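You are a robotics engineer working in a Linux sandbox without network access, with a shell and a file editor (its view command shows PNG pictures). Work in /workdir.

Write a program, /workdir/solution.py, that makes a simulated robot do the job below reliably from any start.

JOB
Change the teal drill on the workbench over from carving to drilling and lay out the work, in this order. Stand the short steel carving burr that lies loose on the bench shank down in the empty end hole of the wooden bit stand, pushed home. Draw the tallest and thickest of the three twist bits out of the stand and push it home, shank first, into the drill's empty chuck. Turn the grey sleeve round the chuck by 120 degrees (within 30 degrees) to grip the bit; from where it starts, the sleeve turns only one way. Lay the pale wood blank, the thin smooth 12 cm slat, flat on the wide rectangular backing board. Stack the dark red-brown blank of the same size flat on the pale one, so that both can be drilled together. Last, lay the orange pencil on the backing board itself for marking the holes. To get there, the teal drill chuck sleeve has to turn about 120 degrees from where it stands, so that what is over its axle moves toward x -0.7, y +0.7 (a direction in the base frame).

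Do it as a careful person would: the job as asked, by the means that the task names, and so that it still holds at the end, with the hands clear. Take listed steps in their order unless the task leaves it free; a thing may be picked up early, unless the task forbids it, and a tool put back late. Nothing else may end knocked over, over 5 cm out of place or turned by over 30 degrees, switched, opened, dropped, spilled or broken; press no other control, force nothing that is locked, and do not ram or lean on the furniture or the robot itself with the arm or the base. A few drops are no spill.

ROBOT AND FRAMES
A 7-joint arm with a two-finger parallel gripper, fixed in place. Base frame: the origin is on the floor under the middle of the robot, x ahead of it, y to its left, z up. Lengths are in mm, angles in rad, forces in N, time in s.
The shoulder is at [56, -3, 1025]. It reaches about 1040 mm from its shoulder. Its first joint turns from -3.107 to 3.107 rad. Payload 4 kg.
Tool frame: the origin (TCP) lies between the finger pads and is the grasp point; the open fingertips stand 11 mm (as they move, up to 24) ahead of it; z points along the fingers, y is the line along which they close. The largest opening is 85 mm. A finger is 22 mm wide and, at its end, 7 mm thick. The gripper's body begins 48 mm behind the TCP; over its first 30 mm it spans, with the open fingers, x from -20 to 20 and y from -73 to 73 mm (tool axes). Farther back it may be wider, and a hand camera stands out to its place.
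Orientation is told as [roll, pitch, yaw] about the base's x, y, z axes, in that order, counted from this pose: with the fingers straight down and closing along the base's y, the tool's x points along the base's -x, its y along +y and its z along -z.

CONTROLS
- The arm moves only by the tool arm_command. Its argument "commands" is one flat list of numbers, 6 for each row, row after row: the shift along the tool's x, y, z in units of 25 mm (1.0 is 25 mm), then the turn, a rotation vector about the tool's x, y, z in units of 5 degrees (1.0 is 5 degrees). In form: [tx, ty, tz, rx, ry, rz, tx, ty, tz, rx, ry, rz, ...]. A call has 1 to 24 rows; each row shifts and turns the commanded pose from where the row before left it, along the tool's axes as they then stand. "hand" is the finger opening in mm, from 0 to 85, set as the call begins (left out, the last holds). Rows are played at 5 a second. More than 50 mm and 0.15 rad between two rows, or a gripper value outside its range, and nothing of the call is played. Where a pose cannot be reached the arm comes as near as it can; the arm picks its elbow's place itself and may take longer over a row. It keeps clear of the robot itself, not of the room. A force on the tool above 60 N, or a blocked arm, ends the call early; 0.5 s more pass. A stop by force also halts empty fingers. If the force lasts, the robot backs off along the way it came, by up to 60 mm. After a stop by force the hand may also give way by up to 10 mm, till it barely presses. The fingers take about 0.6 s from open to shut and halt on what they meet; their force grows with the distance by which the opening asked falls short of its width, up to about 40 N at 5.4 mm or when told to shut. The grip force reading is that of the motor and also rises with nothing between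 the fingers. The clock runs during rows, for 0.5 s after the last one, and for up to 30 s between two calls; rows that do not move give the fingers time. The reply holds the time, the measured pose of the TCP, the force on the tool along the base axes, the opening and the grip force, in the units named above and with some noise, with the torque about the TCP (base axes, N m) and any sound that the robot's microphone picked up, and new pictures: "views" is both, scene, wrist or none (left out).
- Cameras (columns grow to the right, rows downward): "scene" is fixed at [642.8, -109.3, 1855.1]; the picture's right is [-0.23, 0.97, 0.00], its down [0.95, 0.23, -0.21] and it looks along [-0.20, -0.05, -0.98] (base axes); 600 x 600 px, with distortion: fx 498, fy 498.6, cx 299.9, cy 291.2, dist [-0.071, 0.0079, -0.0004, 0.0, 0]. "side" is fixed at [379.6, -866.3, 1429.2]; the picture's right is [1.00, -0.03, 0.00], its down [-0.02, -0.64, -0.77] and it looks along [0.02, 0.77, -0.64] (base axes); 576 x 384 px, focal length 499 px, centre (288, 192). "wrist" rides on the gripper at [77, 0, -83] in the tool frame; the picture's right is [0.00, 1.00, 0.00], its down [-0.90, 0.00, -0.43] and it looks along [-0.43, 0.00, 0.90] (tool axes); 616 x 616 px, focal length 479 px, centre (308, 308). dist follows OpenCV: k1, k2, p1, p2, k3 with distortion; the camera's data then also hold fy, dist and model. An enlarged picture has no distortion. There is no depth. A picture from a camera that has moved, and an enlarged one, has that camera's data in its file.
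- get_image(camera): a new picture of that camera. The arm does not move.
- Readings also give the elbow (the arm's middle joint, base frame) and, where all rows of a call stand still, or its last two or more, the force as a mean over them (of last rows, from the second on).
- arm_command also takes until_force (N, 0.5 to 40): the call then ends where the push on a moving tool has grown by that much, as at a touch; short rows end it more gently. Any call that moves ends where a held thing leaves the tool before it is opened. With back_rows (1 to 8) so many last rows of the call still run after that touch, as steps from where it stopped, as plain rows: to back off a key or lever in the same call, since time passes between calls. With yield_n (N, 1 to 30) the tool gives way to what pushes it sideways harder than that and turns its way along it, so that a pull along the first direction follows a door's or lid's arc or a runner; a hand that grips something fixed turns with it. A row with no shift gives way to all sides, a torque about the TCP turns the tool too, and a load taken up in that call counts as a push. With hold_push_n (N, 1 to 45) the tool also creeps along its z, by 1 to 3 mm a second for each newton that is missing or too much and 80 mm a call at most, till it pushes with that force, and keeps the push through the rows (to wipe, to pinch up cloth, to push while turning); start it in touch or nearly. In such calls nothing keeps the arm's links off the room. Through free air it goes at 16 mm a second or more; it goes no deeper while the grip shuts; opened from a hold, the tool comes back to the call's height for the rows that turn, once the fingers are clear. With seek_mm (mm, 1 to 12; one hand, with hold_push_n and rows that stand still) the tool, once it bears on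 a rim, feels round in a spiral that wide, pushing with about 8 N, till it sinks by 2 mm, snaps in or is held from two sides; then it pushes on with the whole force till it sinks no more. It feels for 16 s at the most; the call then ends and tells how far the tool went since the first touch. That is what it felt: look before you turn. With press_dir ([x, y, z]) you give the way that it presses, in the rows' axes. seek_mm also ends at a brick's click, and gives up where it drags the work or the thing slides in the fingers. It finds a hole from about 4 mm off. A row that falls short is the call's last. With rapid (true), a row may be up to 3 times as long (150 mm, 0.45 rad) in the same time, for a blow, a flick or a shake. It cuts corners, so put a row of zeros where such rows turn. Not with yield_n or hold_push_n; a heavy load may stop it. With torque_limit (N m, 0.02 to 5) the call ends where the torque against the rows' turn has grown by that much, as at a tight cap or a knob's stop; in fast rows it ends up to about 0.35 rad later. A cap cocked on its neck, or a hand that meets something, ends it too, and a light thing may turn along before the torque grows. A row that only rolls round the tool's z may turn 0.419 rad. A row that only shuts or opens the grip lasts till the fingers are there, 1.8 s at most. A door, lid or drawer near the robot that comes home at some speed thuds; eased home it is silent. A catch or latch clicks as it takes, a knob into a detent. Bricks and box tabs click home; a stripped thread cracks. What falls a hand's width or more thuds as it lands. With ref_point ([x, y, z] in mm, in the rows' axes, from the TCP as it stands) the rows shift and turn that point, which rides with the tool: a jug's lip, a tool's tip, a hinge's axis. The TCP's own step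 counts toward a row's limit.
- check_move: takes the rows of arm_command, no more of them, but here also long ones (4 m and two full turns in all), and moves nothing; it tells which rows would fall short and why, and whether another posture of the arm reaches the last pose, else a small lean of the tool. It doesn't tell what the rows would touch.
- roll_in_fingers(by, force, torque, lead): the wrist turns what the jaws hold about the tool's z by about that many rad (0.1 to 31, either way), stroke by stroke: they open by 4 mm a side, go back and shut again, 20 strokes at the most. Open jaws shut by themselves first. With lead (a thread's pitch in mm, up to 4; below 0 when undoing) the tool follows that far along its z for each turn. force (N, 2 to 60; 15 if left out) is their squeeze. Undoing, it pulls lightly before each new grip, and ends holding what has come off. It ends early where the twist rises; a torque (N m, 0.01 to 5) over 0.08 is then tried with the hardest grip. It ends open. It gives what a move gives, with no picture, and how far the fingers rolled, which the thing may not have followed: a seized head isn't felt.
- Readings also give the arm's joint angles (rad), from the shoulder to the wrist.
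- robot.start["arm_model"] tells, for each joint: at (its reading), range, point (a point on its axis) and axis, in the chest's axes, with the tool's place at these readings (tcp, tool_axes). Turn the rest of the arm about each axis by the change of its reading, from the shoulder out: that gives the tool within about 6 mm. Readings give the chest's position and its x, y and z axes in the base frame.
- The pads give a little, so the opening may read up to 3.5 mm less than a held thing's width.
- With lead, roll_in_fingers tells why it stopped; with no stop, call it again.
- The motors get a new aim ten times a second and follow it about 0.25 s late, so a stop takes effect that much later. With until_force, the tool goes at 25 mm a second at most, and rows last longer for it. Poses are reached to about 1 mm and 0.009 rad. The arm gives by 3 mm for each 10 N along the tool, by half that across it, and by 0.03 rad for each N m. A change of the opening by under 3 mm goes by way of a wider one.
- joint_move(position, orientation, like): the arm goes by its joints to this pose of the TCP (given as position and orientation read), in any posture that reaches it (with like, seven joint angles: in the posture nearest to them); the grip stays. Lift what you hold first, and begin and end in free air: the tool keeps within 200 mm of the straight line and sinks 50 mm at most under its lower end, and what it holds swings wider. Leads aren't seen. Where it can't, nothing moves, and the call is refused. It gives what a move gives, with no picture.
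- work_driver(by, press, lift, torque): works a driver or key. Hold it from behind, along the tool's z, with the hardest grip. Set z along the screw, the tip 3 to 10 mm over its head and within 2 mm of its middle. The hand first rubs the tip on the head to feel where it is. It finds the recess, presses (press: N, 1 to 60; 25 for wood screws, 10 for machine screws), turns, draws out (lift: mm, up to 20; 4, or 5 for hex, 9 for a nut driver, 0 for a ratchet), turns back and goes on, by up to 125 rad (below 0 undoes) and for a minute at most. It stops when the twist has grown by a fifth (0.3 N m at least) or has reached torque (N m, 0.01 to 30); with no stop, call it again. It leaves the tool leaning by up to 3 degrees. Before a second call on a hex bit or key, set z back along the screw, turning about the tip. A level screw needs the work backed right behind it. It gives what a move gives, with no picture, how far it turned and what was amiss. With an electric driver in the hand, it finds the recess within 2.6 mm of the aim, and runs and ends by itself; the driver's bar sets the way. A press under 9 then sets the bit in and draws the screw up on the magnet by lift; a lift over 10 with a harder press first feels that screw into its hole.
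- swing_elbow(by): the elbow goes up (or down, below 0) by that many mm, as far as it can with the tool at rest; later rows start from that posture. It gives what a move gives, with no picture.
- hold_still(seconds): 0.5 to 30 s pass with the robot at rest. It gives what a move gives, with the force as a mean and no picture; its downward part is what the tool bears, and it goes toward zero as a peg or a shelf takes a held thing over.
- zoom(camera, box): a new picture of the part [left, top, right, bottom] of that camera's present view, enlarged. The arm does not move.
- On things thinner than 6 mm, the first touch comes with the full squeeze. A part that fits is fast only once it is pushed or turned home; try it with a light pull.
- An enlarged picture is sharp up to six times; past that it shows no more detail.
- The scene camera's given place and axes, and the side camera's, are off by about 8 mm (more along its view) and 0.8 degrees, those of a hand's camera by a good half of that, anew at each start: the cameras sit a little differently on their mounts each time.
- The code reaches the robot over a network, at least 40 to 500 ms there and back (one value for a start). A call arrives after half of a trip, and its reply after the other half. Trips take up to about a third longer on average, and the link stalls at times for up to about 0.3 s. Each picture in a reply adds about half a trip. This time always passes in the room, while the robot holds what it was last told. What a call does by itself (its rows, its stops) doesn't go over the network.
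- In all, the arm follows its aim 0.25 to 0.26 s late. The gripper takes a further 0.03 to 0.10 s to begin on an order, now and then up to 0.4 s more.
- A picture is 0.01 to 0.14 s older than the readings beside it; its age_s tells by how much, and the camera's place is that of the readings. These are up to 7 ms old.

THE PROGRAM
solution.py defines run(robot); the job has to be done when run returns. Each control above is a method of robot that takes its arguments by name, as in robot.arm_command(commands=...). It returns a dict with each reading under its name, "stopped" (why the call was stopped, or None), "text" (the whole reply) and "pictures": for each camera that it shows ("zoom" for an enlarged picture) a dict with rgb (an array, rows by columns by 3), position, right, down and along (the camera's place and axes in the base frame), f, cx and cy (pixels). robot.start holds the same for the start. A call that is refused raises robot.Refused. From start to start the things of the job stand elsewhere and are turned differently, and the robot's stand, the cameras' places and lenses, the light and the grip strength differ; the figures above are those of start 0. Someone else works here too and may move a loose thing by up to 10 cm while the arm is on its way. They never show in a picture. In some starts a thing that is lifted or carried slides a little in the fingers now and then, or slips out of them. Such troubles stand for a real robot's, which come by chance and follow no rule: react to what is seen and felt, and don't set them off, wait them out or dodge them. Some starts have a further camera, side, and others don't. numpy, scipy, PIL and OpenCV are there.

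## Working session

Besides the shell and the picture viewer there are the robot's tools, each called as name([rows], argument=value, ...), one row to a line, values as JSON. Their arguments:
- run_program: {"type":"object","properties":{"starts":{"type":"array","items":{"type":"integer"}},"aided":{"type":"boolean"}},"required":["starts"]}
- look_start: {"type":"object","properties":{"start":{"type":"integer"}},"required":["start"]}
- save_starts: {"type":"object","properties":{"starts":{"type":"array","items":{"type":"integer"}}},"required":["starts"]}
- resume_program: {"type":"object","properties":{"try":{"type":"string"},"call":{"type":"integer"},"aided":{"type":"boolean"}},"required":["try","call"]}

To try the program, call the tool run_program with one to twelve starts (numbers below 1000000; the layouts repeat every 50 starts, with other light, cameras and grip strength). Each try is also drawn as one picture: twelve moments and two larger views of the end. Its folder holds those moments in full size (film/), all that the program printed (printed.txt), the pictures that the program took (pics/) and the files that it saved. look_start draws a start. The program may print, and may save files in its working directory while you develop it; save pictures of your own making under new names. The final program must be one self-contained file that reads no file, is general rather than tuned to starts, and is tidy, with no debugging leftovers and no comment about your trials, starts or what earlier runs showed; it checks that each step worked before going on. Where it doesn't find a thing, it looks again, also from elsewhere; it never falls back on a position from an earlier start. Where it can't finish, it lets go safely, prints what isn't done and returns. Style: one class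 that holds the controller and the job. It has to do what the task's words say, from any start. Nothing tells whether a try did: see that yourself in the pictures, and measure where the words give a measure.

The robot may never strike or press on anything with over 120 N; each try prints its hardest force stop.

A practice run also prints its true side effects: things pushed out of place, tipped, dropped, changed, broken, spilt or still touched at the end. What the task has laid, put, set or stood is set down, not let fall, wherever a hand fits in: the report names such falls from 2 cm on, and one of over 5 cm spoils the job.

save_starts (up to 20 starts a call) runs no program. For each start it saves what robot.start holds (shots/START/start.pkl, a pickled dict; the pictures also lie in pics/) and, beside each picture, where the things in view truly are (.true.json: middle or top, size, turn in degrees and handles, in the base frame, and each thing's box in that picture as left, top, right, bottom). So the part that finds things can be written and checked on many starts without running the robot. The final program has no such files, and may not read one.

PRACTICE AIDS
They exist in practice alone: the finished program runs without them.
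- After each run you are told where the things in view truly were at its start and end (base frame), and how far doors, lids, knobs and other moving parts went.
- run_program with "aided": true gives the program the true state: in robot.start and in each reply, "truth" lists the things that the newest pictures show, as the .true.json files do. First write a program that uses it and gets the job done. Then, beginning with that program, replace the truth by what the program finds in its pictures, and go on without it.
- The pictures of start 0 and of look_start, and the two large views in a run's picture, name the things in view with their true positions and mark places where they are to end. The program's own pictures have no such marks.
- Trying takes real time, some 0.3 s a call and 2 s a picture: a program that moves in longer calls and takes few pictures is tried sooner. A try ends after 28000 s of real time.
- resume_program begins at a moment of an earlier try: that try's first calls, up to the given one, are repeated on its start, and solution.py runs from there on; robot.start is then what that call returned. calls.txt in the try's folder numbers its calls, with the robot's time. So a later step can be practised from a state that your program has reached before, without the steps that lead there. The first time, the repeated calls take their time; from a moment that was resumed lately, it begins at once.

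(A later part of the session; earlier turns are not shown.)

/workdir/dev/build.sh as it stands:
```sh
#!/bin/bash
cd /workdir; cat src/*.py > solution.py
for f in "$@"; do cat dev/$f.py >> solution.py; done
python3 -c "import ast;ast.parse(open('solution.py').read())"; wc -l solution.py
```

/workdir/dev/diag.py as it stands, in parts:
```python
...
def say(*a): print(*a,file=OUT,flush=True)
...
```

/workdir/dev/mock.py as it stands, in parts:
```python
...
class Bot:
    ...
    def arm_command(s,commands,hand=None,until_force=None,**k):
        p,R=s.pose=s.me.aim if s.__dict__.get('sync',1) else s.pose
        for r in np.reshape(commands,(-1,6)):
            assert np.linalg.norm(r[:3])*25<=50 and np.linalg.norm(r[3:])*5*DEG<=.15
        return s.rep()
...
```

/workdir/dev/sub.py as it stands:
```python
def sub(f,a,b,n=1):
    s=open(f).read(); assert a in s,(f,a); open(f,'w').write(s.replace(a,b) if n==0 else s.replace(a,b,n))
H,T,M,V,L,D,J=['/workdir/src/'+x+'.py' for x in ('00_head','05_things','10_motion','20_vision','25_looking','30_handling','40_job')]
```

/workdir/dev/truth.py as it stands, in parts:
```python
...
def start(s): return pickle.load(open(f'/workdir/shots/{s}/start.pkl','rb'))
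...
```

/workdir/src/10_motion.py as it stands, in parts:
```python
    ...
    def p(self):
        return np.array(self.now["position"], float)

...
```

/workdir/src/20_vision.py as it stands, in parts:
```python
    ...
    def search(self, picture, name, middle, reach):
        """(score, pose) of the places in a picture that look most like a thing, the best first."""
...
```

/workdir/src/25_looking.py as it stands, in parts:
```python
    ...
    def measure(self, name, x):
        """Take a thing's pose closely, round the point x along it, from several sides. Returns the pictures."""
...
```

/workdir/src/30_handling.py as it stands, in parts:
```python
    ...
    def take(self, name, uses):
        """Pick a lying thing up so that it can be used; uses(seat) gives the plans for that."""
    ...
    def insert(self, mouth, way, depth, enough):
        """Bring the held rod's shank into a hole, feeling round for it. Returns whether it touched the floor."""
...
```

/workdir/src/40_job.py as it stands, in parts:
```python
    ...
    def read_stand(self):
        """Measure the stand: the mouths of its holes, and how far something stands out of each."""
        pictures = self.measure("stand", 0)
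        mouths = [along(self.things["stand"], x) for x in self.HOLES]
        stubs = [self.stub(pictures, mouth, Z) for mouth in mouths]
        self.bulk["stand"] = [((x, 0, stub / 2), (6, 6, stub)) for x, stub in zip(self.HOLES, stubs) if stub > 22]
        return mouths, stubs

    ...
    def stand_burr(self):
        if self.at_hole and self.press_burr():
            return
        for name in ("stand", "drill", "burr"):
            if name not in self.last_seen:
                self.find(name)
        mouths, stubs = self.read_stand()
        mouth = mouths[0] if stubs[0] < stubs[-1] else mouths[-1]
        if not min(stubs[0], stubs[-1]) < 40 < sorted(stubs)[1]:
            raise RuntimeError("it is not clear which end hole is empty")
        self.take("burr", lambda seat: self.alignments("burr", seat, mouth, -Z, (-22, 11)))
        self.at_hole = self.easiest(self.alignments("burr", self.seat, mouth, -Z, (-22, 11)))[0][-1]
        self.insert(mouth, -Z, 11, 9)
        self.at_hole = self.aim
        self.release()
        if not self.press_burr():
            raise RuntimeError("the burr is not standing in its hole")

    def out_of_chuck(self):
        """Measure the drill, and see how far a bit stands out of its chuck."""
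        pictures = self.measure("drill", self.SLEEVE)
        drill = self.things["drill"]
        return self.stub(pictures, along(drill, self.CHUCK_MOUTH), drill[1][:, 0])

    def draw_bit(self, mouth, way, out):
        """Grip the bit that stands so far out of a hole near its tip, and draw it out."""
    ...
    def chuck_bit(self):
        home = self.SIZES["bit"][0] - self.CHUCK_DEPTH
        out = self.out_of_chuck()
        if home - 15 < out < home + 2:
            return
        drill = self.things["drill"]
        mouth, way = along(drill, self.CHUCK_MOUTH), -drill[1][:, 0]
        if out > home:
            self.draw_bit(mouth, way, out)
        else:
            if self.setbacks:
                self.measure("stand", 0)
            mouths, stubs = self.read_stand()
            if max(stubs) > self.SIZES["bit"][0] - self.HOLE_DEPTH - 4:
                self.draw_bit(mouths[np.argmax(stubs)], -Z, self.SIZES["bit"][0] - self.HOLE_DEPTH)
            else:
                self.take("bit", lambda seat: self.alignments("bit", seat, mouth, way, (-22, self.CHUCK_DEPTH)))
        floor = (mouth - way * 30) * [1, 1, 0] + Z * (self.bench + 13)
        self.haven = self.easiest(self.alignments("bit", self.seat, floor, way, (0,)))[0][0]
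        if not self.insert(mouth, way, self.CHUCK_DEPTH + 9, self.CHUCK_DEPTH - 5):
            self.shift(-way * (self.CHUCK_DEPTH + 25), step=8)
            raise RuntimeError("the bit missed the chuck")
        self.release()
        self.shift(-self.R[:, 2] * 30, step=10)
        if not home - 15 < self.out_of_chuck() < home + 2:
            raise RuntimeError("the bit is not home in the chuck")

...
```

```bash
cd /workdir; grep -n -B12 -A12 "slipped" runs/013_start30/diag.txt | cut -c1-190; grep -l "slipped" runs/*/printed.txt; grep -hE "w[3-7]\.[0-9]/" runs/014_start1/diag.txt | cut -c1-150 | sed -n '1,3p;30,36p'
```

```text
634-   #393 672.6 arm_c {'until_force': 4.0} [826.4, -320.4, 830.3] F[0.8, 0.2, 0.1] T[-0.03, 0.02, -0.01] w35.6/0.0  
635-   #394 get_image {'camera': 'wrist'}
636-  fit pencil 1 (0.5, 1.5, 0, 0, 0, 1.5) 0.96 moved [0.4 0.3 0. ] [0.  0.  0.3]
637-WATCH pencil [-8.4  0.5  1.6] yaw 0.1 tilt 0 (#394)
638-   #395 674.0 arm_c  [825.5, -319.0, 831.1] F[0.0, -0.2, 0.2] T[0.01, 0.0, 0.0] w35.6/0.1  
639-   #396 675.0 arm_c  [825.6, -319.1, 830.4] F[-0.5, -0.2, 0.0] T[0.01, 0.02, 0.01] w35.6/0.1  
640-   #397 677.6 arm_c {'until_force': 2.5} [825.9, -319.1, 824.0] F[0.3, -0.4, 1.7] T[-0.02, -0.04, 0.02] w35.6/0.1 stopped in row 10: the force on the tool changed by as much  
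641-   #398 679.4 arm_c {'hand': 0.0} [826.8, -319.0, 827.9] F[0.08, 0.27, 3.05] T[-0.04, -0.01, -0.03] w7.5/35.0  
642-   #399 680.9 arm_c  [825.8, -318.0, 873.1] F[0.1, 0.0, -0.6] T[0.02, 0.02, -0.02] w7.5/35.4  
643-   #400 682.3 arm_c  [802.8, -316.3, 984.6] F[0.3, -0.7, -1.0] T[0.0, 0.02, -0.01] w7.5/34.4  
644-   #401 685.4 joint  [737.0, -424.9, 1028.4] F[-0.1, 0.0, -0.6] T[0.02, 0.02, 0.01] w7.5/34.9  
645-   #402 688.6 joint  [657.5, -511.3, 1020.8] F[-2.3, -1.1, -0.1] T[0.13, -0.04, 0.04] w0.2/28.3 the held thing left the tool; the commanded pose is now the  
646:SETBACK lay_pencil the pencil slipped out of the fingers
647-   #403 690.2 arm_c {'hand': 12.2} [659.1, -508.8, 1020.6] F[0.09, 0.17, -0.08] T[0.0, -0.05, 0.02] w12.0/0.0  
648-STEP lay_pencil 2
649-find pencil
650-   #404 691.8 arm_c {'until_force': 7.0} [644.7, -492.5, 1025.5] F[0.3, 0.5, -0.2] T[0.0, 0.02, 0.01] w12.0/0.1  
651-   #405 693.8 arm_c {'hand': 85.0} [644.7, -492.2, 1025.2] F[-0.08, -0.12, -0.04] T[0.0, -0.01, -0.01] w85.1/0.1  
652-   #406 get_image {'camera': 'wrist'}
653-  search pencil wrist [(0.54, [702.0, -486.0]), (0.39, [610.0, -544.0]), (0.36, [632.0, -466.0]), (0.34, [790.0, -456.0])] 1s
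654-   #407 zoom {'camera': 'wrist', 'box': [108, 167, 380, 438]}
655-  fit pencil 1 (5, 2, 0, 0, 0, 4) 0.76 moved [ 9.8 -1.9  0. ] [ 0.  0. -3.]
656-  fit pencil 1 (5, 2, 0, 0, 0, 4) 0.76 moved [-9.8  1.9  0. ] [ 0.  0. -3.]
657-FOUND pencil [ 692.5 -482.   804.6] [9.7 0.3 1.6] yaw 0.3 tilt 60 (#407)
658-   #408 697.8 joint  [680.9, -479.5, 987.2] F[0.8, 0.3, 1.4] T[-0.02, 0.01, -0.01] w85.1/0.2  
runs/010_start0/printed.txt
runs/013_start30/printed.txt
   #67 117.3 arm_c {'hand': 0.0} [277.3, -290.3, 825.9] F[-0.12, 0.06, 0.16] T[0.01, 0.03, 0.02] w6.3/29.5  
   #68 119.0 arm_c  [277.2, -290.0, 875.8] F[-0.6, 0.4, 0.5] T[-0.04, -0.03, 0.01] w6.3/29.5  
   #69 120.4 arm_c  [278.1, -291.7, 987.8] F[-0.1, -1.3, 0.8] T[0.03, 0.03, 0.03] w6.3/29.6  
```

```bash
cd /workdir; cat runs/010_start0/printed.txt | head -20; grep -n -B10 -A3 "slipped" runs/010_start0/diag.txt | cut -c1-190 | head -40; grep -hE "^LOAD" runs/01[34]*/diag.txt | grep -E "blank|pencil" | cut -c6-150 | awk '{print}' | python3 -c "
import sys,re
for l in sys.stdin:
    v=[float(x) for x in re.search(r'\[(.*?)\]',l).group(1).split()]
    if abs(v[2])>2.5 or abs(v[1])>2: print(l.strip())
"
```

```text
lay_pale: the pale blank slipped out of the fingers
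stack_dark: the dark blank is no longer where it was
The job is done.
calls 343 cpu 86
332-   #228 498.0 arm_c {'until_force': 4.0} [406.5, -70.0, 826.6] F[0.3, 0.3, -0.3] T[0.01, 0.03, -0.02] w58.9/0.2  
333-   #229 get_image {'camera': 'wrist'}
334-  fit pale blank 1 (2, 2, 0.3, 0, 0, 2) 0.68 moved [ 1.   0.2 -0.1] [ 0.  0. -0.]
335-WATCH pale blank [ 2.  -0.1 -0.1] yaw -0.1 tilt 0 (#229)
336-   #230 499.8 arm_c  [406.2, -68.9, 827.1] F[0.1, -1.3, 0.2] T[0.03, 0.0, 0.01] w58.9/0.0  
337-   #231 500.8 arm_c {'until_force': 3.0} [406.4, -69.2, 822.5] F[0.1, 0.0, 0.1] T[-0.01, 0.0, -0.02] w58.9/0.0  
338-   #232 502.7 arm_c {'hand': 0.0} [406.7, -69.3, 823.0] F[0.08, -0.3, 0.0] T[-0.01, 0.02, 0.01] w45.0/39.5  
339-   #233 504.5 arm_c  [406.5, -67.6, 873.2] F[0.0, 0.1, -0.9] T[-0.01, -0.01, -0.02] w45.0/39.6  
340-   #234 506.3 arm_c  [407.0, -69.4, 988.3] F[0.0, -0.9, -1.3] T[0.03, 0.03, -0.01] w45.0/39.4  
341-   #235 509.5 joint  [614.7, -191.0, 998.2] F[-0.4, -0.2, -1.4] T[0.07, -0.02, -0.02] w0.3/32.4 the held thing left the tool; the commanded pose is now the  ['heard: thud']
342:SETBACK lay_pale the pale blank slipped out of the fingers
343-   #236 511.2 arm_c {'hand': 12.3} [614.3, -189.9, 999.0] F[0.07, 0.05, 0.03] T[-0.03, 0.0, -0.01] w11.8/0.2  
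344-STEP lay_pale 1
345-find board
dark blank was [-2.8  0.5  5.4] yaw -0.3 tilt 1 (#292) NOW [ 0.   0.2 -1.6] yaw -0.3 tilt 1 (#292)
dark blank was [ 2.2 -0.2  9.4] yaw -0.1 tilt 1 (#308) NOW [ 0.9  0.3 -1.7] yaw 0.3 tilt 1 (#308)
pencil was [12.7 -0.4  2.7] yaw 0.9 tilt 27 (#339)
dark blank was [-2.8 -0.3  3.6] yaw -0.5 tilt 1 (#361)
pencil was [10.4  2.6  9.6] yaw -5.9 tilt 27 (#370) NOW [9.8 0.2 4.2] yaw -0.7 tilt 27 (#370)
pale blank was [-1.   0.   7.2] yaw 0.2 tilt 1 (#461) NOW [-1.1 -0.1 -1.4] yaw 0.2 tilt 1 (#461)
dark blank was [-0.7  0.1  5.2] yaw 0.1 tilt 0 (#268) NOW [-1. -0. -1.] yaw 0.0 tilt 0 (#268)
pale blank was [-0.2  0.5  4.6] yaw 0.0 tilt 0 (#245) NOW [0.5 0.3 0. ] yaw -0.0 tilt 0 (#245)
pencil was [7.3 0.2 4.1] yaw -1.0 tilt 33 (#303) NOW [ 5.3 -0.3 -0.7] yaw -0.9 tilt 33 (#303)
```

```bash
cd /workdir/dev; cat > /tmp/p.py <<'E'
from sub import *
sub(J,'''        home = self.SIZES["bit"][0] - self.CHUCK_DEPTH
        out = self.out_of_chuck()
        if home - 15 < out < home + 2:
            return
''','''        home, standing = (self.SIZES["bit"][0] - depth for depth in (self.CHUCK_DEPTH, self.HOLE_DEPTH))
        out = self.out_of_chuck()
        if home - 15 < out < home + 4:
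            return
''')
sub(J,'''            if self.setbacks:
                self.measure("stand", 0)
            mouths, stubs = self.read_stand()
            if max(stubs) > self.SIZES["bit"][0] - self.HOLE_DEPTH - 4:
                self.draw_bit(mouths[np.argmax(stubs)], -Z, self.SIZES["bit"][0] - self.HOLE_DEPTH)
            else:
                self.take(''','''            mouths, stubs = self.read_stand()
            if max(stubs) > standing - 2 and sorted(stubs)[1] > standing - 30:
                self.draw_bit(mouths[np.argmax(stubs)], -Z, standing)
            elif "bit" not in self.last_seen:
                raise RuntimeError("it is not clear which bit is the tallest")
            else:
                self.take(''')
sub(J,'''self.out_of_chuck() < home + 2''','''self.out_of_chuck() < home + 4''')
E
python3 -c "import sys;sys.path.insert(0,'.');exec(open('/tmp/p.py').read())"
cat > drop.py <<'E'

import random
class Dropper(Dev):
    """practice only: lets the burr and the bit go once each while they are carried"""
    def __init__(s,robot):
        super().__init__(robot); r=random.Random(int(abs(sum(robot.start['joint angles']))*1000)+DROPSEED)
        s.plan={n:r.choice(c) for n,c in DROPS.items()}; s.count={}; print('drops',s.plan)
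    def note(s,reply):
        n=s.held
        if n in s.plan:
            kind='joint' if s.robot.log[-1][0]=='joint_move' else 'call'
            s.count[n,kind]=s.count.get((n,kind),0)+1
            if s.plan[n]==(kind,s.count[n,kind]):
                del s.plan[n]; say('DROP',n,reply['position']); s.robot.arm_command(commands=[0]*18,hand=reply['width']+20); reply=s.robot.arm_command(commands=[0]*18,hand=0)
        super().note(reply)
    def attempt(s,step):
        if step.__name__ in SKIP: return True
        return super().attempt(step)
DROPSEED=0
DROPS={'burr':[('joint',1)],'bit':[('joint',1)]}
SKIP=('turn_sleeve','lay_pale','stack_dark','lay_pencil')
Dev=Dropper
E
./build.sh diag drop
```

```text
1242 solution.py
```

run_program(starts=[22,72,13,35,5,9], aided=true)

```text
start 22: the program ran to its end; ended at 478 s after 269 calls; force stops 0; side effects: burr was dropped, not set down; picture: runs/015_start22/film.png
truly, at the start (base frame, mm): carving burr middle [40.0, -404.0, 803.0], turned 28.0 degrees; fourth stand hole top [138.0, -480.0, 808.0], turned -90.0 degrees; thick drill bit middle [166.0, -480.0, 857.0], turned 180.0 degrees; teal drill chuck mouth top [4.0, -604.0, 835.0], turned 89.0 degrees; teal drill chuck sleeve middle [-9.0, -604.0, 835.0], turned to 0.0 degrees (shut 0.0, open 240.0); pale wood blank middle [168.0, -378.0, 809.0], turned 129.0 degrees; backing board top [450.0, -610.0, 822.0], turned -90.0 degrees; dark wood blank middle [367.0, -323.0, 809.0], turned 16.0 degrees; orange pencil middle [621.0, -328.0, 803.0], turned -130.0 degrees; medium drill bit middle [194.0, -480.0, 852.0], turned -180.0 degrees; thin drill bit middle [222.0, -480.0, 847.0], turned 180.0 degrees; wooden bit stand middle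 [180.0, -480.0, 817.0], turned 180.0 degrees; teal drill chuck middle [1.0, -604.0, 835.0], turned to 0.0 degrees (shut 0.0, open 360.0); backing board middle [450.0, -610.0, 811.0], turned -180.0 degrees; middle bench drawer middle [180.0, -482.0, 656.0], slid to 0.0 (shut 0.0, open 360.0); wood paring middle [210.0, -720.0, 802.0], turned -60.0 degrees
truly, at the end (base frame, mm): carving burr middle [191.0, -342.0, 813.0], turned 108.0 degrees; fourth stand hole top [138.0, -480.0, 808.0], turned -90.0 degrees; thick drill bit middle [166.0, -480.0, 857.0], turned 180.0 degrees; teal drill chuck mouth top [4.0, -604.0, 835.0], turned 89.0 degrees; teal drill chuck sleeve middle [-9.0, -604.0, 835.0], turned to 0.0 degrees (shut 0.0, open 240.0); pale wood blank middle [168.0, -378.0, 809.0], turned 129.0 degrees; backing board top [450.0, -610.0, 822.0], turned -90.0 degrees; dark wood blank middle [367.0, -323.0, 809.0], turned 16.0 degrees; orange pencil middle [621.0, -328.0, 803.0], turned -130.0 degrees; medium drill bit middle [194.0, -480.0, 852.0], turned -180.0 degrees; thin drill bit middle [222.0, -480.0, 847.0], turned 180.0 degrees; wooden bit stand middle [180.0, -480.0, 817.0], turned 180.0 degrees; teal drill chuck middle [1.0, -604.0, 835.0], turned to 0.0 degrees (shut 0.0, open 360.0); middle bench drawer middle [180.0, -482.0, 656.0], slid to 0.0 (shut 0.0, open 360.0); backing board middle [450.0, -610.0, 811.0], turned -180.0 degrees; wood paring middle [210.0, -720.0, 802.0], turned -60.0 degrees
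truly, parts that move: teal drill chuck sleeve turns from 0 (shut) to 240 (open) degrees: 0 at the start, 0 to 0 on the way, 0 at the end; teal drill chuck turns from 0 (shut) to 360 (open) degrees: 0 at the start, 0 to 0 on the way, 0 at the end; middle bench drawer slides from 0 (shut) to 360 (open) mm: 0 at the start, 0 to 0 on the way, 0 at the end; teal drill direction switch slides from 0 (shut) to 6 (open) mm: -0 at the start, -0 to -0 on the way, -0 at the end; teal drill trigger slides from 0 (shut) to 9 (open) mm: -0 at the start, -0 to -0 on the way, -0 at the end; teal drill lock button slides from 0 (shut) to 4 (open) mm: -0 at the start, -0 to -0 on the way, -0 at the end
drops {'burr': ('joint', 1), 'bit': ('joint', 1)}
stand_burr: the burr slipped out of the fingers
stand_burr: the burr is no longer where it was
stand_burr: the burr is no longer where it was
stand_burr: the burr is no longer where it was
stand_burr: the burr is no longer where it was
stand_burr: the burr is no longer where it was
Not done: stand the burr in the bit stand; push the thick bit into the chuck; turn the sleeve; lay the pale blank on the board; stack the dark blank on the pale one; lay the pencil on the board
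calls 270 cpu 44

start 72: the program ran to its end; ended at 598 s after 311 calls; force stops 0; side effects: burr was dropped, not set down; picture: runs/015_start72/film.png
truly, at the start (base frame, mm): carving burr middle [40.0, -404.0, 803.0], turned 28.0 degrees; fourth stand hole top [138.0, -480.0, 808.0], turned -90.0 degrees; thick drill bit middle [166.0, -480.0, 857.0], turned 180.0 degrees; teal drill chuck mouth top [4.0, -604.0, 835.0], turned 89.0 degrees; teal drill chuck sleeve middle [-9.0, -604.0, 835.0], turned to 0.0 degrees (shut 0.0, open 240.0); pale wood blank middle [168.0, -378.0, 809.0], turned 129.0 degrees; backing board top [450.0, -610.0, 822.0], turned -90.0 degrees; dark wood blank middle [367.0, -323.0, 809.0], turned 16.0 degrees; orange pencil middle [621.0, -328.0, 803.0], turned -130.0 degrees; thin drill bit middle [222.0, -480.0, 847.0], turned 180.0 degrees; medium drill bit middle [194.0, -480.0, 852.0], turned 180.0 degrees; wooden bit stand middle [180.0, -480.0, 817.0], turned 180.0 degrees
truly, at the end (base frame, mm): carving burr middle [174.0, -374.0, 821.0], turned -61.0 degrees; fourth stand hole top [138.0, -480.0, 808.0], turned -90.0 degrees; thick drill bit middle [166.0, -480.0, 857.0], turned 180.0 degrees; teal drill chuck mouth top [4.0, -604.0, 835.0], turned 89.0 degrees; teal drill chuck sleeve middle [-9.0, -604.0, 835.0], turned to 0.0 degrees (shut 0.0, open 240.0); pale wood blank middle [168.0, -378.0, 809.0], turned 129.0 degrees; backing board top [450.0, -610.0, 822.0], turned -90.0 degrees; dark wood blank middle [367.0, -323.0, 809.0], turned 16.0 degrees; orange pencil middle [621.0, -328.0, 803.0], turned -130.0 degrees; medium drill bit middle [194.0, -480.0, 852.0], turned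 180.0 degrees; thin drill bit middle [222.0, -480.0, 847.0], turned 180.0 degrees; wooden bit stand middle [180.0, -480.0, 817.0], turned 180.0 degrees; teal drill chuck middle [1.0, -604.0, 835.0], turned to 0.0 degrees (shut 0.0, open 360.0); wood paring middle [210.0, -720.0, 802.0], turned -60.0 degrees; backing board middle [450.0, -610.0, 811.0], turned 180.0 degrees
truly, parts that move: teal drill chuck sleeve turns from 0 (shut) to 240 (open) degrees: 0 at the start, 0 to 0 on the way, 0 at the end; teal drill chuck turns from 0 (shut) to 360 (open) degrees: 0 at the start, 0 to 0 on the way, 0 at the end; teal drill trigger slides from 0 (shut) to 9 (open) mm: -0 at the start, -0 to -0 on the way, -0 at the end; teal drill direction switch slides from 0 (shut) to 6 (open) mm: -0 at the start, -0 to -0 on the way, -0 at the end; middle bench drawer slides from 0 (shut) to 360 (open) mm: 0 at the start, 0 to 0 on the way, 0 at the end
drops {'burr': ('joint', 1), 'bit': ('joint', 1)}
stand_burr: the burr slipped out of the fingers
stand_burr: the burr is no longer where it was
stand_burr: the burr is no longer where it was
stand_burr: the burr is no longer where it was
stand_burr: the burr is no longer where it was
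stand_burr: the burr is no longer where it was
Not done: stand the burr in the bit stand; push the thick bit into the chuck; turn the sleeve; lay the pale blank on the board; stack the dark blank on the pale one; lay the pencil on the board
calls 312 cpu 61

start 13: the program ran to its end; ended at 915 s after 540 calls; force stops 0; side effects: bit was pushed out of place; picture: runs/015_start13/film.png
truly, at the start (base frame, mm): carving burr middle [90.0, -404.0, 803.0], turned 28.0 degrees; fourth stand hole top [188.0, -480.0, 808.0], turned -90.0 degrees; thick drill bit middle [216.0, -480.0, 857.0], turned 180.0 degrees; teal drill chuck mouth top [54.0, -604.0, 835.0], turned 89.0 degrees; teal drill chuck sleeve middle [41.0, -604.0, 835.0], turned to 0.0 degrees (shut 0.0, open 240.0); pale wood blank middle [255.0, -334.0, 809.0], turned -79.0 degrees; backing board top [500.0, -610.0, 822.0], turned -90.0 degrees; dark wood blank middle [705.0, -344.0, 809.0], turned 138.0 degrees; orange pencil middle [539.0, -349.0, 803.0], turned 104.0 degrees; teal drill middle [-97.0, -680.0, 827.0], turned 0.0 degrees; teal drill chuck middle [51.0, -604.0, 835.0], turned to 0.0 degrees (shut 0.0, open 360.0); teal drill direction switch middle [-130.0, -646.0, 827.0], slid to -0.0 (shut 0.0, open 6.0); quench tin middle [-305.0, -570.0, 848.0], turned -90.0 degrees; teal drill trigger middle [-137.0, -668.0, 828.0], slid to -0.0 (shut 0.0, open 9.0); medium drill bit middle [244.0, -480.0, 852.0], turned 180.0 degrees
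truly, at the end (base frame, mm): carving burr middle [187.0, -480.0, 834.0], turned -102.0 degrees; fourth stand hole top [188.0, -479.0, 808.0], turned -89.0 degrees; thick drill bit middle [103.0, -604.0, 832.0], turned 79.0 degrees; teal drill chuck mouth top [54.0, -604.0, 835.0], turned 89.0 degrees; teal drill chuck sleeve middle [41.0, -604.0, 835.0], turned to 0.0 degrees (shut 0.0, open 240.0); pale wood blank middle [255.0, -334.0, 809.0], turned -79.0 degrees; backing board top [500.0, -610.0, 822.0], turned -90.0 degrees; dark wood blank middle [705.0, -344.0, 809.0], turned 138.0 degrees; orange pencil middle [539.0, -349.0, 803.0], turned 104.0 degrees; teal drill chuck middle [51.0, -604.0, 835.0], turned to 0.0 degrees (shut 0.0, open 360.0); teal drill middle [-97.0, -680.0, 827.0], turned 0.0 degrees; teal drill direction switch middle [-130.0, -646.0, 827.0], slid to -0.0 (shut 0.0, open 6.0); teal drill trigger middle [-137.0, -668.0, 828.0], slid to -0.0 (shut 0.0, open 9.0); teal drill lock button middle [-173.0, -692.0, 848.0], slid to -0.0 (shut 0.0, open 4.0); medium drill bit middle [244.0, -478.0, 852.0], turned -179.0 degrees; wooden bit stand middle [230.0, -479.0, 817.0], turned -179.0 degrees
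truly, parts that move: teal drill chuck sleeve turns from 0 (shut) to 240 (open) degrees: 0 at the start, 0 to 0 on the way, 0 at the end; teal drill chuck turns from 0 (shut) to 360 (open) degrees: 0 at the start, 0 to 0 on the way, 0 at the end; teal drill direction switch slides from 0 (shut) to 6 (open) mm: -0 at the start, -0 to -0 on the way, -0 at the end; teal drill trigger slides from 0 (shut) to 9 (open) mm: -0 at the start, -0 to -0 on the way, -0 at the end; teal drill lock button slides from 0 (shut) to 4 (open) mm: -0 at the start, -0 to -0 on the way, -0 at the end; middle bench drawer slides from 0 (shut) to 360 (open) mm: 0 at the start, 0 to 0 on the way, 0 at the end
drops {'burr': ('joint', 1), 'bit': ('joint', 1)}
stand_burr: the burr slipped out of the fingers
chuck_bit: the bit slipped out of the fingers
chuck_bit: something is in the hand's way
chuck_bit: something is in the hand's way
chuck_bit: the fingers met something beside the bit
The job is done.
calls 541 cpu 77

start 35: the program ran to its end; ended at 702 s after 403 calls; force stops 0; side effects: none; picture: runs/015_start35/film.png
truly, at the start (base frame, mm): carving burr middle [40.0, -454.0, 803.0], turned 28.0 degrees; fourth stand hole top [138.0, -530.0, 808.0], turned -90.0 degrees; thick drill bit middle [166.0, -530.0, 857.0], turned 180.0 degrees; teal drill chuck mouth top [4.0, -654.0, 835.0], turned 89.0 degrees; teal drill chuck sleeve middle [-9.0, -654.0, 835.0], turned to 0.0 degrees (shut 0.0, open 240.0); pale wood blank middle [330.0, -411.0, 809.0], turned 63.0 degrees; backing board top [450.0, -660.0, 822.0], turned -90.0 degrees; dark wood blank middle [479.0, -554.0, 809.0], turned 179.0 degrees; orange pencil middle [672.0, -454.0, 803.0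], turned 153.0 degrees; medium drill bit middle [194.0, -530.0, 852.0], turned -180.0 degrees; thin drill bit middle [222.0, -530.0, 847.0], turned 180.0 degrees; wooden bit stand middle [180.0, -530.0, 817.0], turned 180.0 degrees; teal drill chuck middle [1.0, -654.0, 835.0], turned to 0.0 degrees (shut 0.0, open 360.0)
truly, at the end (base frame, mm): carving burr middle [137.0, -530.0, 834.0], turned -138.0 degrees; fourth stand hole top [137.0, -531.0, 808.0], turned -89.0 degrees; thick drill bit middle [53.0, -653.0, 832.0], turned 86.0 degrees; teal drill chuck mouth top [4.0, -654.0, 835.0], turned 89.0 degrees; teal drill chuck sleeve middle [-9.0, -654.0, 835.0], turned to 0.0 degrees (shut 0.0, open 240.0); pale wood blank middle [330.0, -411.0, 809.0], turned 63.0 degrees; backing board top [450.0, -660.0, 822.0], turned -90.0 degrees; dark wood blank middle [479.0, -554.0, 809.0], turned 179.0 degrees; orange pencil middle [672.0, -454.0, 803.0], turned 153.0 degrees; teal drill chuck middle [1.0, -654.0, 835.0], turned to -0.0 degrees (shut 0.0, open 360.0); medium drill bit middle [192.0, -533.0, 852.0], turned -179.0 degrees; wooden bit stand middle [179.0, -530.0, 817.0], turned -179.0 degrees; thin drill bit middle [226.0, -524.0, 846.0], turned -175.0 degrees; teal drill middle [-147.0, -730.0, 827.0], turned 0.0 degrees; wood paring middle [210.0, -770.0, 802.0], turned -60.0 degrees; teal drill direction switch middle [-180.0, -696.0, 827.0], slid to -0.0 (shut 0.0, open 6.0)
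truly, parts that move: teal drill chuck sleeve turns from 0 (shut) to 240 (open) degrees: 0 at the start, 0 to 0 on the way, 0 at the end; teal drill chuck turns from 0 (shut) to 360 (open) degrees: 0 at the start, 0 to 0 on the way, -0 at the end; middle bench drawer slides from 0 (shut) to 360 (open) mm: 0 at the start, 0 to 0 on the way, 0 at the end; teal drill direction switch slides from 0 (shut) to 6 (open) mm: -0 at the start, -0 to -0 on the way, -0 at the end; teal drill trigger slides from 0 (shut) to 9 (open) mm: -0 at the start, -0 to -0 on the way, -0 at the end; teal drill lock button slides from 0 (shut) to 4 (open) mm: -0 at the start, -0 to -0 on the way, -0 at the end; right bench drawer slides from 0 (shut) to 360 (open) mm: 0 at the start, 0 to 0 on the way, 0 at the end
drops {'burr': ('joint', 1), 'bit': ('joint', 1)}
stand_burr: the burr slipped out of the fingers
chuck_bit: the bit slipped out of the fingers
chuck_bit: the fingers met something beside the bit
The job is done.
calls 404 cpu 55

start 5: the program ran to its end; ended at 536 s after 326 calls; force stops 0; side effects: none; picture: runs/015_start5/film.png
truly, at the start (base frame, mm): carving burr middle [90.0, -404.0, 803.0], turned 28.0 degrees; fourth stand hole top [188.0, -480.0, 808.0], turned -90.0 degrees; thick drill bit middle [216.0, -480.0, 857.0], turned 180.0 degrees; teal drill chuck mouth top [54.0, -604.0, 835.0], turned 89.0 degrees; teal drill chuck sleeve middle [41.0, -604.0, 835.0], turned to 0.0 degrees (shut 0.0, open 240.0); pale wood blank middle [428.0, -436.0, 809.0], turned -41.0 degrees; backing board top [500.0, -610.0, 822.0], turned -90.0 degrees; dark wood blank middle [675.0, -371.0, 809.0], turned -108.0 degrees; orange pencil middle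 [561.0, -409.0, 803.0], turned -122.0 degrees; medium drill bit middle [244.0, -480.0, 852.0], turned -180.0 degrees; thin drill bit middle [272.0, -480.0, 847.0], turned 180.0 degrees; wooden bit stand middle [230.0, -480.0, 817.0], turned 180.0 degrees; teal drill chuck middle [51.0, -604.0, 835.0], turned to 0.0 degrees (shut 0.0, open 360.0)
truly, at the end (base frame, mm): carving burr middle [189.0, -480.0, 834.0], turned -144.0 degrees; fourth stand hole top [188.0, -480.0, 808.0], turned -90.0 degrees; thick drill bit middle [103.0, -604.0, 832.0], turned 10.0 degrees; teal drill chuck mouth top [54.0, -604.0, 835.0], turned 89.0 degrees; teal drill chuck sleeve middle [41.0, -604.0, 835.0], turned to 0.0 degrees (shut 0.0, open 240.0); pale wood blank middle [428.0, -436.0, 809.0], turned -41.0 degrees; backing board top [500.0, -610.0, 822.0], turned -90.0 degrees; dark wood blank middle [675.0, -371.0, 809.0], turned -108.0 degrees; orange pencil middle [561.0, -409.0, 803.0], turned -122.0 degrees; teal drill middle [-97.0, -680.0, 827.0], turned 0.0 degrees; teal drill direction switch middle [-130.0, -646.0, 827.0], slid to -0.0 (shut 0.0, open 6.0); teal drill trigger middle [-137.0, -668.0, 828.0], slid to -0.0 (shut 0.0, open 9.0); teal drill lock button middle [-173.0, -692.0, 848.0], slid to -0.0 (shut 0.0, open 4.0); teal drill chuck middle [51.0, -604.0, 835.0], turned to -0.0 degrees (shut 0.0, open 360.0); quench tin middle [-305.0, -570.0, 848.0], turned -90.0 degrees; medium drill bit middle [244.0, -480.0, 852.0], turned -180.0 degrees
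truly, parts that move: teal drill chuck sleeve turns from 0 (shut) to 240 (open) degrees: 0 at the start, 0 to 0 on the way, 0 at the end; teal drill chuck turns from 0 (shut) to 360 (open) degrees: 0 at the start, 0 to 0 on the way, -0 at the end; teal drill direction switch slides from 0 (shut) to 6 (open) mm: -0 at the start, -0 to -0 on the way, -0 at the end; teal drill trigger slides from 0 (shut) to 9 (open) mm: -0 at the start, -0 to -0 on the way, -0 at the end; teal drill lock button slides from 0 (shut) to 4 (open) mm: -0 at the start, -0 to -0 on the way, -0 at the end
drops {'burr': ('joint', 1), 'bit': ('joint', 1)}
stand_burr: the burr slipped out of the fingers
chuck_bit: the bit slipped out of the fingers
The job is done.
calls 327 cpu 46

start 9: the program ran to its end; ended at 792 s after 486 calls; force stops 0; side effects: none; picture: runs/015_start9/film.png
truly, at the start (base frame, mm): carving burr middle [40.0, -404.0, 803.0], turned 28.0 degrees; fourth stand hole top [138.0, -480.0, 808.0], turned -90.0 degrees; thick drill bit middle [166.0, -480.0, 857.0], turned 180.0 degrees; teal drill chuck mouth top [4.0, -604.0, 835.0], turned 89.0 degrees; teal drill chuck sleeve middle [-9.0, -604.0, 835.0], turned to 0.0 degrees (shut 0.0, open 240.0); pale wood blank middle [302.0, -326.0, 809.0], turned -128.0 degrees; backing board top [450.0, -610.0, 822.0], turned -90.0 degrees; dark wood blank middle [663.0, -382.0, 809.0], turned -71.0 degrees; orange pencil middle [394.0, -490.0, 803.0], turned 11.0 degrees; medium drill bit middle [194.0, -480.0, 852.0], turned 180.0 degrees; thin drill bit middle [222.0, -480.0, 847.0], turned 180.0 degrees; wooden bit stand middle [180.0, -480.0, 817.0], turned 180.0 degrees; teal drill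 chuck middle [1.0, -604.0, 835.0], turned to 0.0 degrees (shut 0.0, open 360.0); backing board middle [450.0, -610.0, 811.0], turned 180.0 degrees; wood paring middle [210.0, -720.0, 802.0], turned -60.0 degrees; middle bench drawer middle [180.0, -482.0, 656.0], slid to 0.0 (shut 0.0, open 360.0)
truly, at the end (base frame, mm): carving burr middle [138.0, -481.0, 834.0], turned -142.0 degrees; fourth stand hole top [138.0, -480.0, 808.0], turned -90.0 degrees; thick drill bit middle [164.0, -476.0, 857.0], turned -178.0 degrees; teal drill chuck mouth top [4.0, -604.0, 835.0], turned 89.0 degrees; teal drill chuck sleeve middle [-9.0, -604.0, 835.0], turned to 0.0 degrees (shut 0.0, open 240.0); pale wood blank middle [302.0, -326.0, 809.0], turned -128.0 degrees; backing board top [450.0, -610.0, 822.0], turned -90.0 degrees; dark wood blank middle [663.0, -382.0, 809.0], turned -71.0 degrees; orange pencil middle [394.0, -490.0, 803.0], turned 11.0 degrees; medium drill bit middle [197.0, -475.0, 852.0], turned -179.0 degrees; teal drill chuck middle [1.0, -604.0, 835.0], turned to 0.0 degrees (shut 0.0, open 360.0); wooden bit stand middle [180.0, -479.0, 817.0], turned -180.0 degrees; thin drill bit middle [217.0, -484.0, 846.0], turned 180.0 degrees; teal drill middle [-147.0, -680.0, 827.0], turned 0.0 degrees; teal drill direction switch middle [-180.0, -646.0, 827.0], slid to -0.0 (shut 0.0, open 6.0); wood paring middle [210.0, -720.0, 802.0], turned -60.0 degrees
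truly, parts that move: teal drill chuck sleeve turns from 0 (shut) to 240 (open) degrees: 0 at the start, 0 to 0 on the way, 0 at the end; teal drill chuck turns from 0 (shut) to 360 (open) degrees: 0 at the start, 0 to 0 on the way, 0 at the end; middle bench drawer slides from 0 (shut) to 360 (open) mm: 0 at the start, 0 to 0 on the way, 0 at the end; teal drill direction switch slides from 0 (shut) to 6 (open) mm: -0 at the start, -0 to -0 on the way, -0 at the end; teal drill trigger slides from 0 (shut) to 9 (open) mm: -0 at the start, -0 to -0 on the way, -0 at the end; teal drill lock button slides from 0 (shut) to 4 (open) mm: -0 at the start, -0 to -0 on the way, -0 at the end
drops {'burr': ('joint', 1), 'bit': ('joint', 1)}
stand_burr: the burr slipped out of the fingers
chuck_bit: it is not clear which bit is the tallest
chuck_bit: it is not clear which bit is the tallest
chuck_bit: it is not clear which bit is the tallest
chuck_bit: it is not clear which bit is the tallest
chuck_bit: it is not clear which bit is the tallest
chuck_bit: it is not clear which bit is the tallest
Not done: push the thick bit into the chuck; turn the sleeve; lay the pale blank on the board; stack the dark blank on the pale one; lay the pencil on the board
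calls 486 cpu 73
```

```bash
cd /workdir; grep -hE "^(  stub|SETB|DROP|STEP)" runs/015_start9/diag.txt | tr '\n' ' ' | cut -c1-1500; echo; echo; grep -E "^(  stub|SETB|DROP|STEP|FOUND|WATCH|LOAD|INS|  search (bit|burr)|  fit (bit|burr))" runs/015_start13/diag.txt | cut -c1-140 | awk '/  fit/{ if (n++%6==0) print; next} {print}' | sed -n '8,80p'; grep -hE "fit board" runs/014*/diag.txt | awk '{print $10}' | tr '\n' ' '
```

```text
STEP stand_burr 0   stub 9.0   stub 75.5   stub 65.5   stub 54.0 DROP burr [110.8, -400.1, 1006.4] SETBACK stand_burr the burr slipped out of the fingers STEP stand_burr 1   stub 12.0   stub 74.0   stub 65.5   stub 55.5 STEP chuck_bit 0   stub 0.0   stub 27.5   stub 76.5   stub 45.0   stub 19.5 SETBACK chuck_bit it is not clear which bit is the tallest STEP chuck_bit 1   stub 0.5   stub 26.0   stub 76.5   stub 55.5   stub 19.0 SETBACK chuck_bit it is not clear which bit is the tallest STEP chuck_bit 2   stub 0.5   stub 27.0   stub 75.5   stub 55.0   stub 18.5 SETBACK chuck_bit it is not clear which bit is the tallest STEP chuck_bit 3   stub 1.0   stub 26.5   stub 75.0   stub 56.0   stub 13.5 SETBACK chuck_bit it is not clear which bit is the tallest STEP chuck_bit 4   stub 1.0   stub 28.5   stub 75.5   stub 55.5   stub 18.5 SETBACK chuck_bit it is not clear which bit is the tallest STEP chuck_bit 5   stub 1.0   stub 28.0   stub 75.0   stub 44.5   stub 20.0 SETBACK chuck_bit it is not clear which bit is the tallest STEP rise 0 


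FOUND stand [ 231.2 -481.   834. ] [ 1.2 -1.1  0. ] (#17)
  stub 12.0
  stub 75.5
  stub 63.5
  stub 55.0
  search burr wrist [(0.99, [91.0, -405.0]), (0.28, [231.0, -361.0]), (0.27, [19.0, -261.0]), (0.26, [211.0, -457.0])] 0s
  fit burr 1 (6, 2, 0, 0, 0, 4) 0.63 moved [1.5 0.2 0. ] [0.  0.  0.5]
FOUND burr [  89.9 -404.2  803. ] [-0.2  0.1  0. ] (#47)
  fit burr 1 (0.5, 1.5, 1, 0, 0, 1.5) 0.68 moved [-0.5 -0.3  0.9] [0.  0.  0.1]
WATCH burr [-0.7 -0.2  0. ] (#52)
WATCH burr [-0.9 -0.2  0. ] (#55)
DROP burr [146.7, -414.5, 1014.2]
SETBACK stand_burr the burr slipped out of the fingers
STEP stand_burr 1
FOUND stand [ 229.8 -479.8  834.4] [-0.2  0.3  0.4] (#75)
  stub 12.0
  stub 74.5
  stub 66.5
  stub 56.5
  search burr wrist [(0.27, [136.0, -455.0]), (0.26, [71.0, -263.0]), (0.25, [65.0, -455.0]), (0.25, [195.0, -456.0])] 0s
  search burr scene [(0.7, [895.0, -218.0]), (0.65, [316.0, -319.0]), (0.61, [635.0, -554.0]), (0.53, [-109.0, -570.0])] 1s
  search burr wrist [(0.47, [253.0, -213.0]), (0.38, [331.0, -314.0]), (0.31, [323.0, -453.0]), (0.31, [191.0, -245.0])] 0s
  fit burr 1 (6, 2, 0, 0, 0, 4) 0.28 moved [0.2 3.4 0. ] [ 0.   0.  -0.2]
  fit burr 1 (6, 2, 0, 0, 0, 4) 0.18 moved [-5.2  2.6  0. ] [ 0.   0.  -0.9]
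FOUND burr [ 328.5 -315.7  804.1] [ 0.2 -0.6  1.1] (#113)
WATCH burr [-0.1 -0.8  1.1] (#120)
WATCH burr [-0.3 -0.5  1.1] (#123)
LOAD burr was [0.9 0.1 0.4] (#134) NOW [2.2 0.3 0.1] (#134)
INSERTED False calls 14 sunk 12.3
STEP chuck_bit 0
FOUND drill [  -2.5 -603.8  835. ] [-0.5  0.2  0. ] (#153)
  stub 0.5
FOUND stand [ 229.5 -479.8  834.1] [-0.5  0.5  0.1] (#182)
  stub 34.0
  stub 75.5
  stub 65.5
  stub 55.5
DROP bit [176.1, -534.2, 1041.0]
SETBACK chuck_bit the bit slipped out of the fingers
STEP chuck_bit 1
FOUND drill [  -1.9 -603.7  837.3] [0.1 0.3 2.3] (#225)
  stub 1.0
FOUND stand [ 229.6 -479.8  834.2] [-0.4  0.5  0.2] (#254)
  stub 33.0
  stub 13.5
  stub 68.0
  stub 57.0
  search bit wrist [(0.43, [246.0, -530.0]), (0.29, [100.0, -650.0]), (0.25, [115.0, -458.0]), (0.25, [46.0, -460.0])] 0s
  fit bit 1 (6, 2, 0, 0, 0, 4) 0.50 moved [4.  1.1 0. ] [ 0.   0.  -4.1]
FOUND bit [ 250.  -528.5  804.3] [-0.  -0.5  1.3] (#284)
SETBACK chuck_bit something is in the hand's way
STEP chuck_bit 2
FOUND drill [  -2.7 -604.   837.1] [-0.7 -0.   2.1] (#291)
  stub 1.0
FOUND stand [ 229.9 -480.2  834.2] [-0.1 -0.1  0.2] (#320)
  stub 33.0
  stub 13.5
  stub 68.0
  stub 56.5
  search bit wrist [(0.58, [243.0, -530.0]), (0.48, [377.0, -545.0]), (0.25, [360.0, -459.0]), (0.25, [131.0, -649.0])] 0s
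  fit bit 1 (6, 2, 0, 0, 0, 4) 0.41 moved [ 0.2 -0.9  0. ] [0.  0.  0.3]
FOUND bit [ 250.2 -529.4  804.3] [ 0.1 -1.4  1.3] (#350)
SETBACK chuck_bit something is in the hand's way
STEP chuck_bit 3
FOUND drill [  -2.  -604.   837.1] [-0.   0.   2.1] (#357)
  stub 1.0
FOUND stand [ 229.7 -480.   834.1] [-0.3  0.1  0.1] (#386)
  stub 33.0
  stub 13.5
  stub 66.0
  stub 32.5
  search bit wrist [(0.59, [241.0, -531.0]), (0.41, [377.0, -546.0]), (0.25, [361.0, -460.0]), (0.23, [231.0, -648.0])] 0s
  fit bit 1 (6, 2, 0, 0, 0, 4) 0.41 moved [0.1 0.5 0. ] [ 0.   0.  -0.9]
0.68 0.73 0.68 0.71 0.70 0.69 0.73 0.78 0.78 0.73 
```

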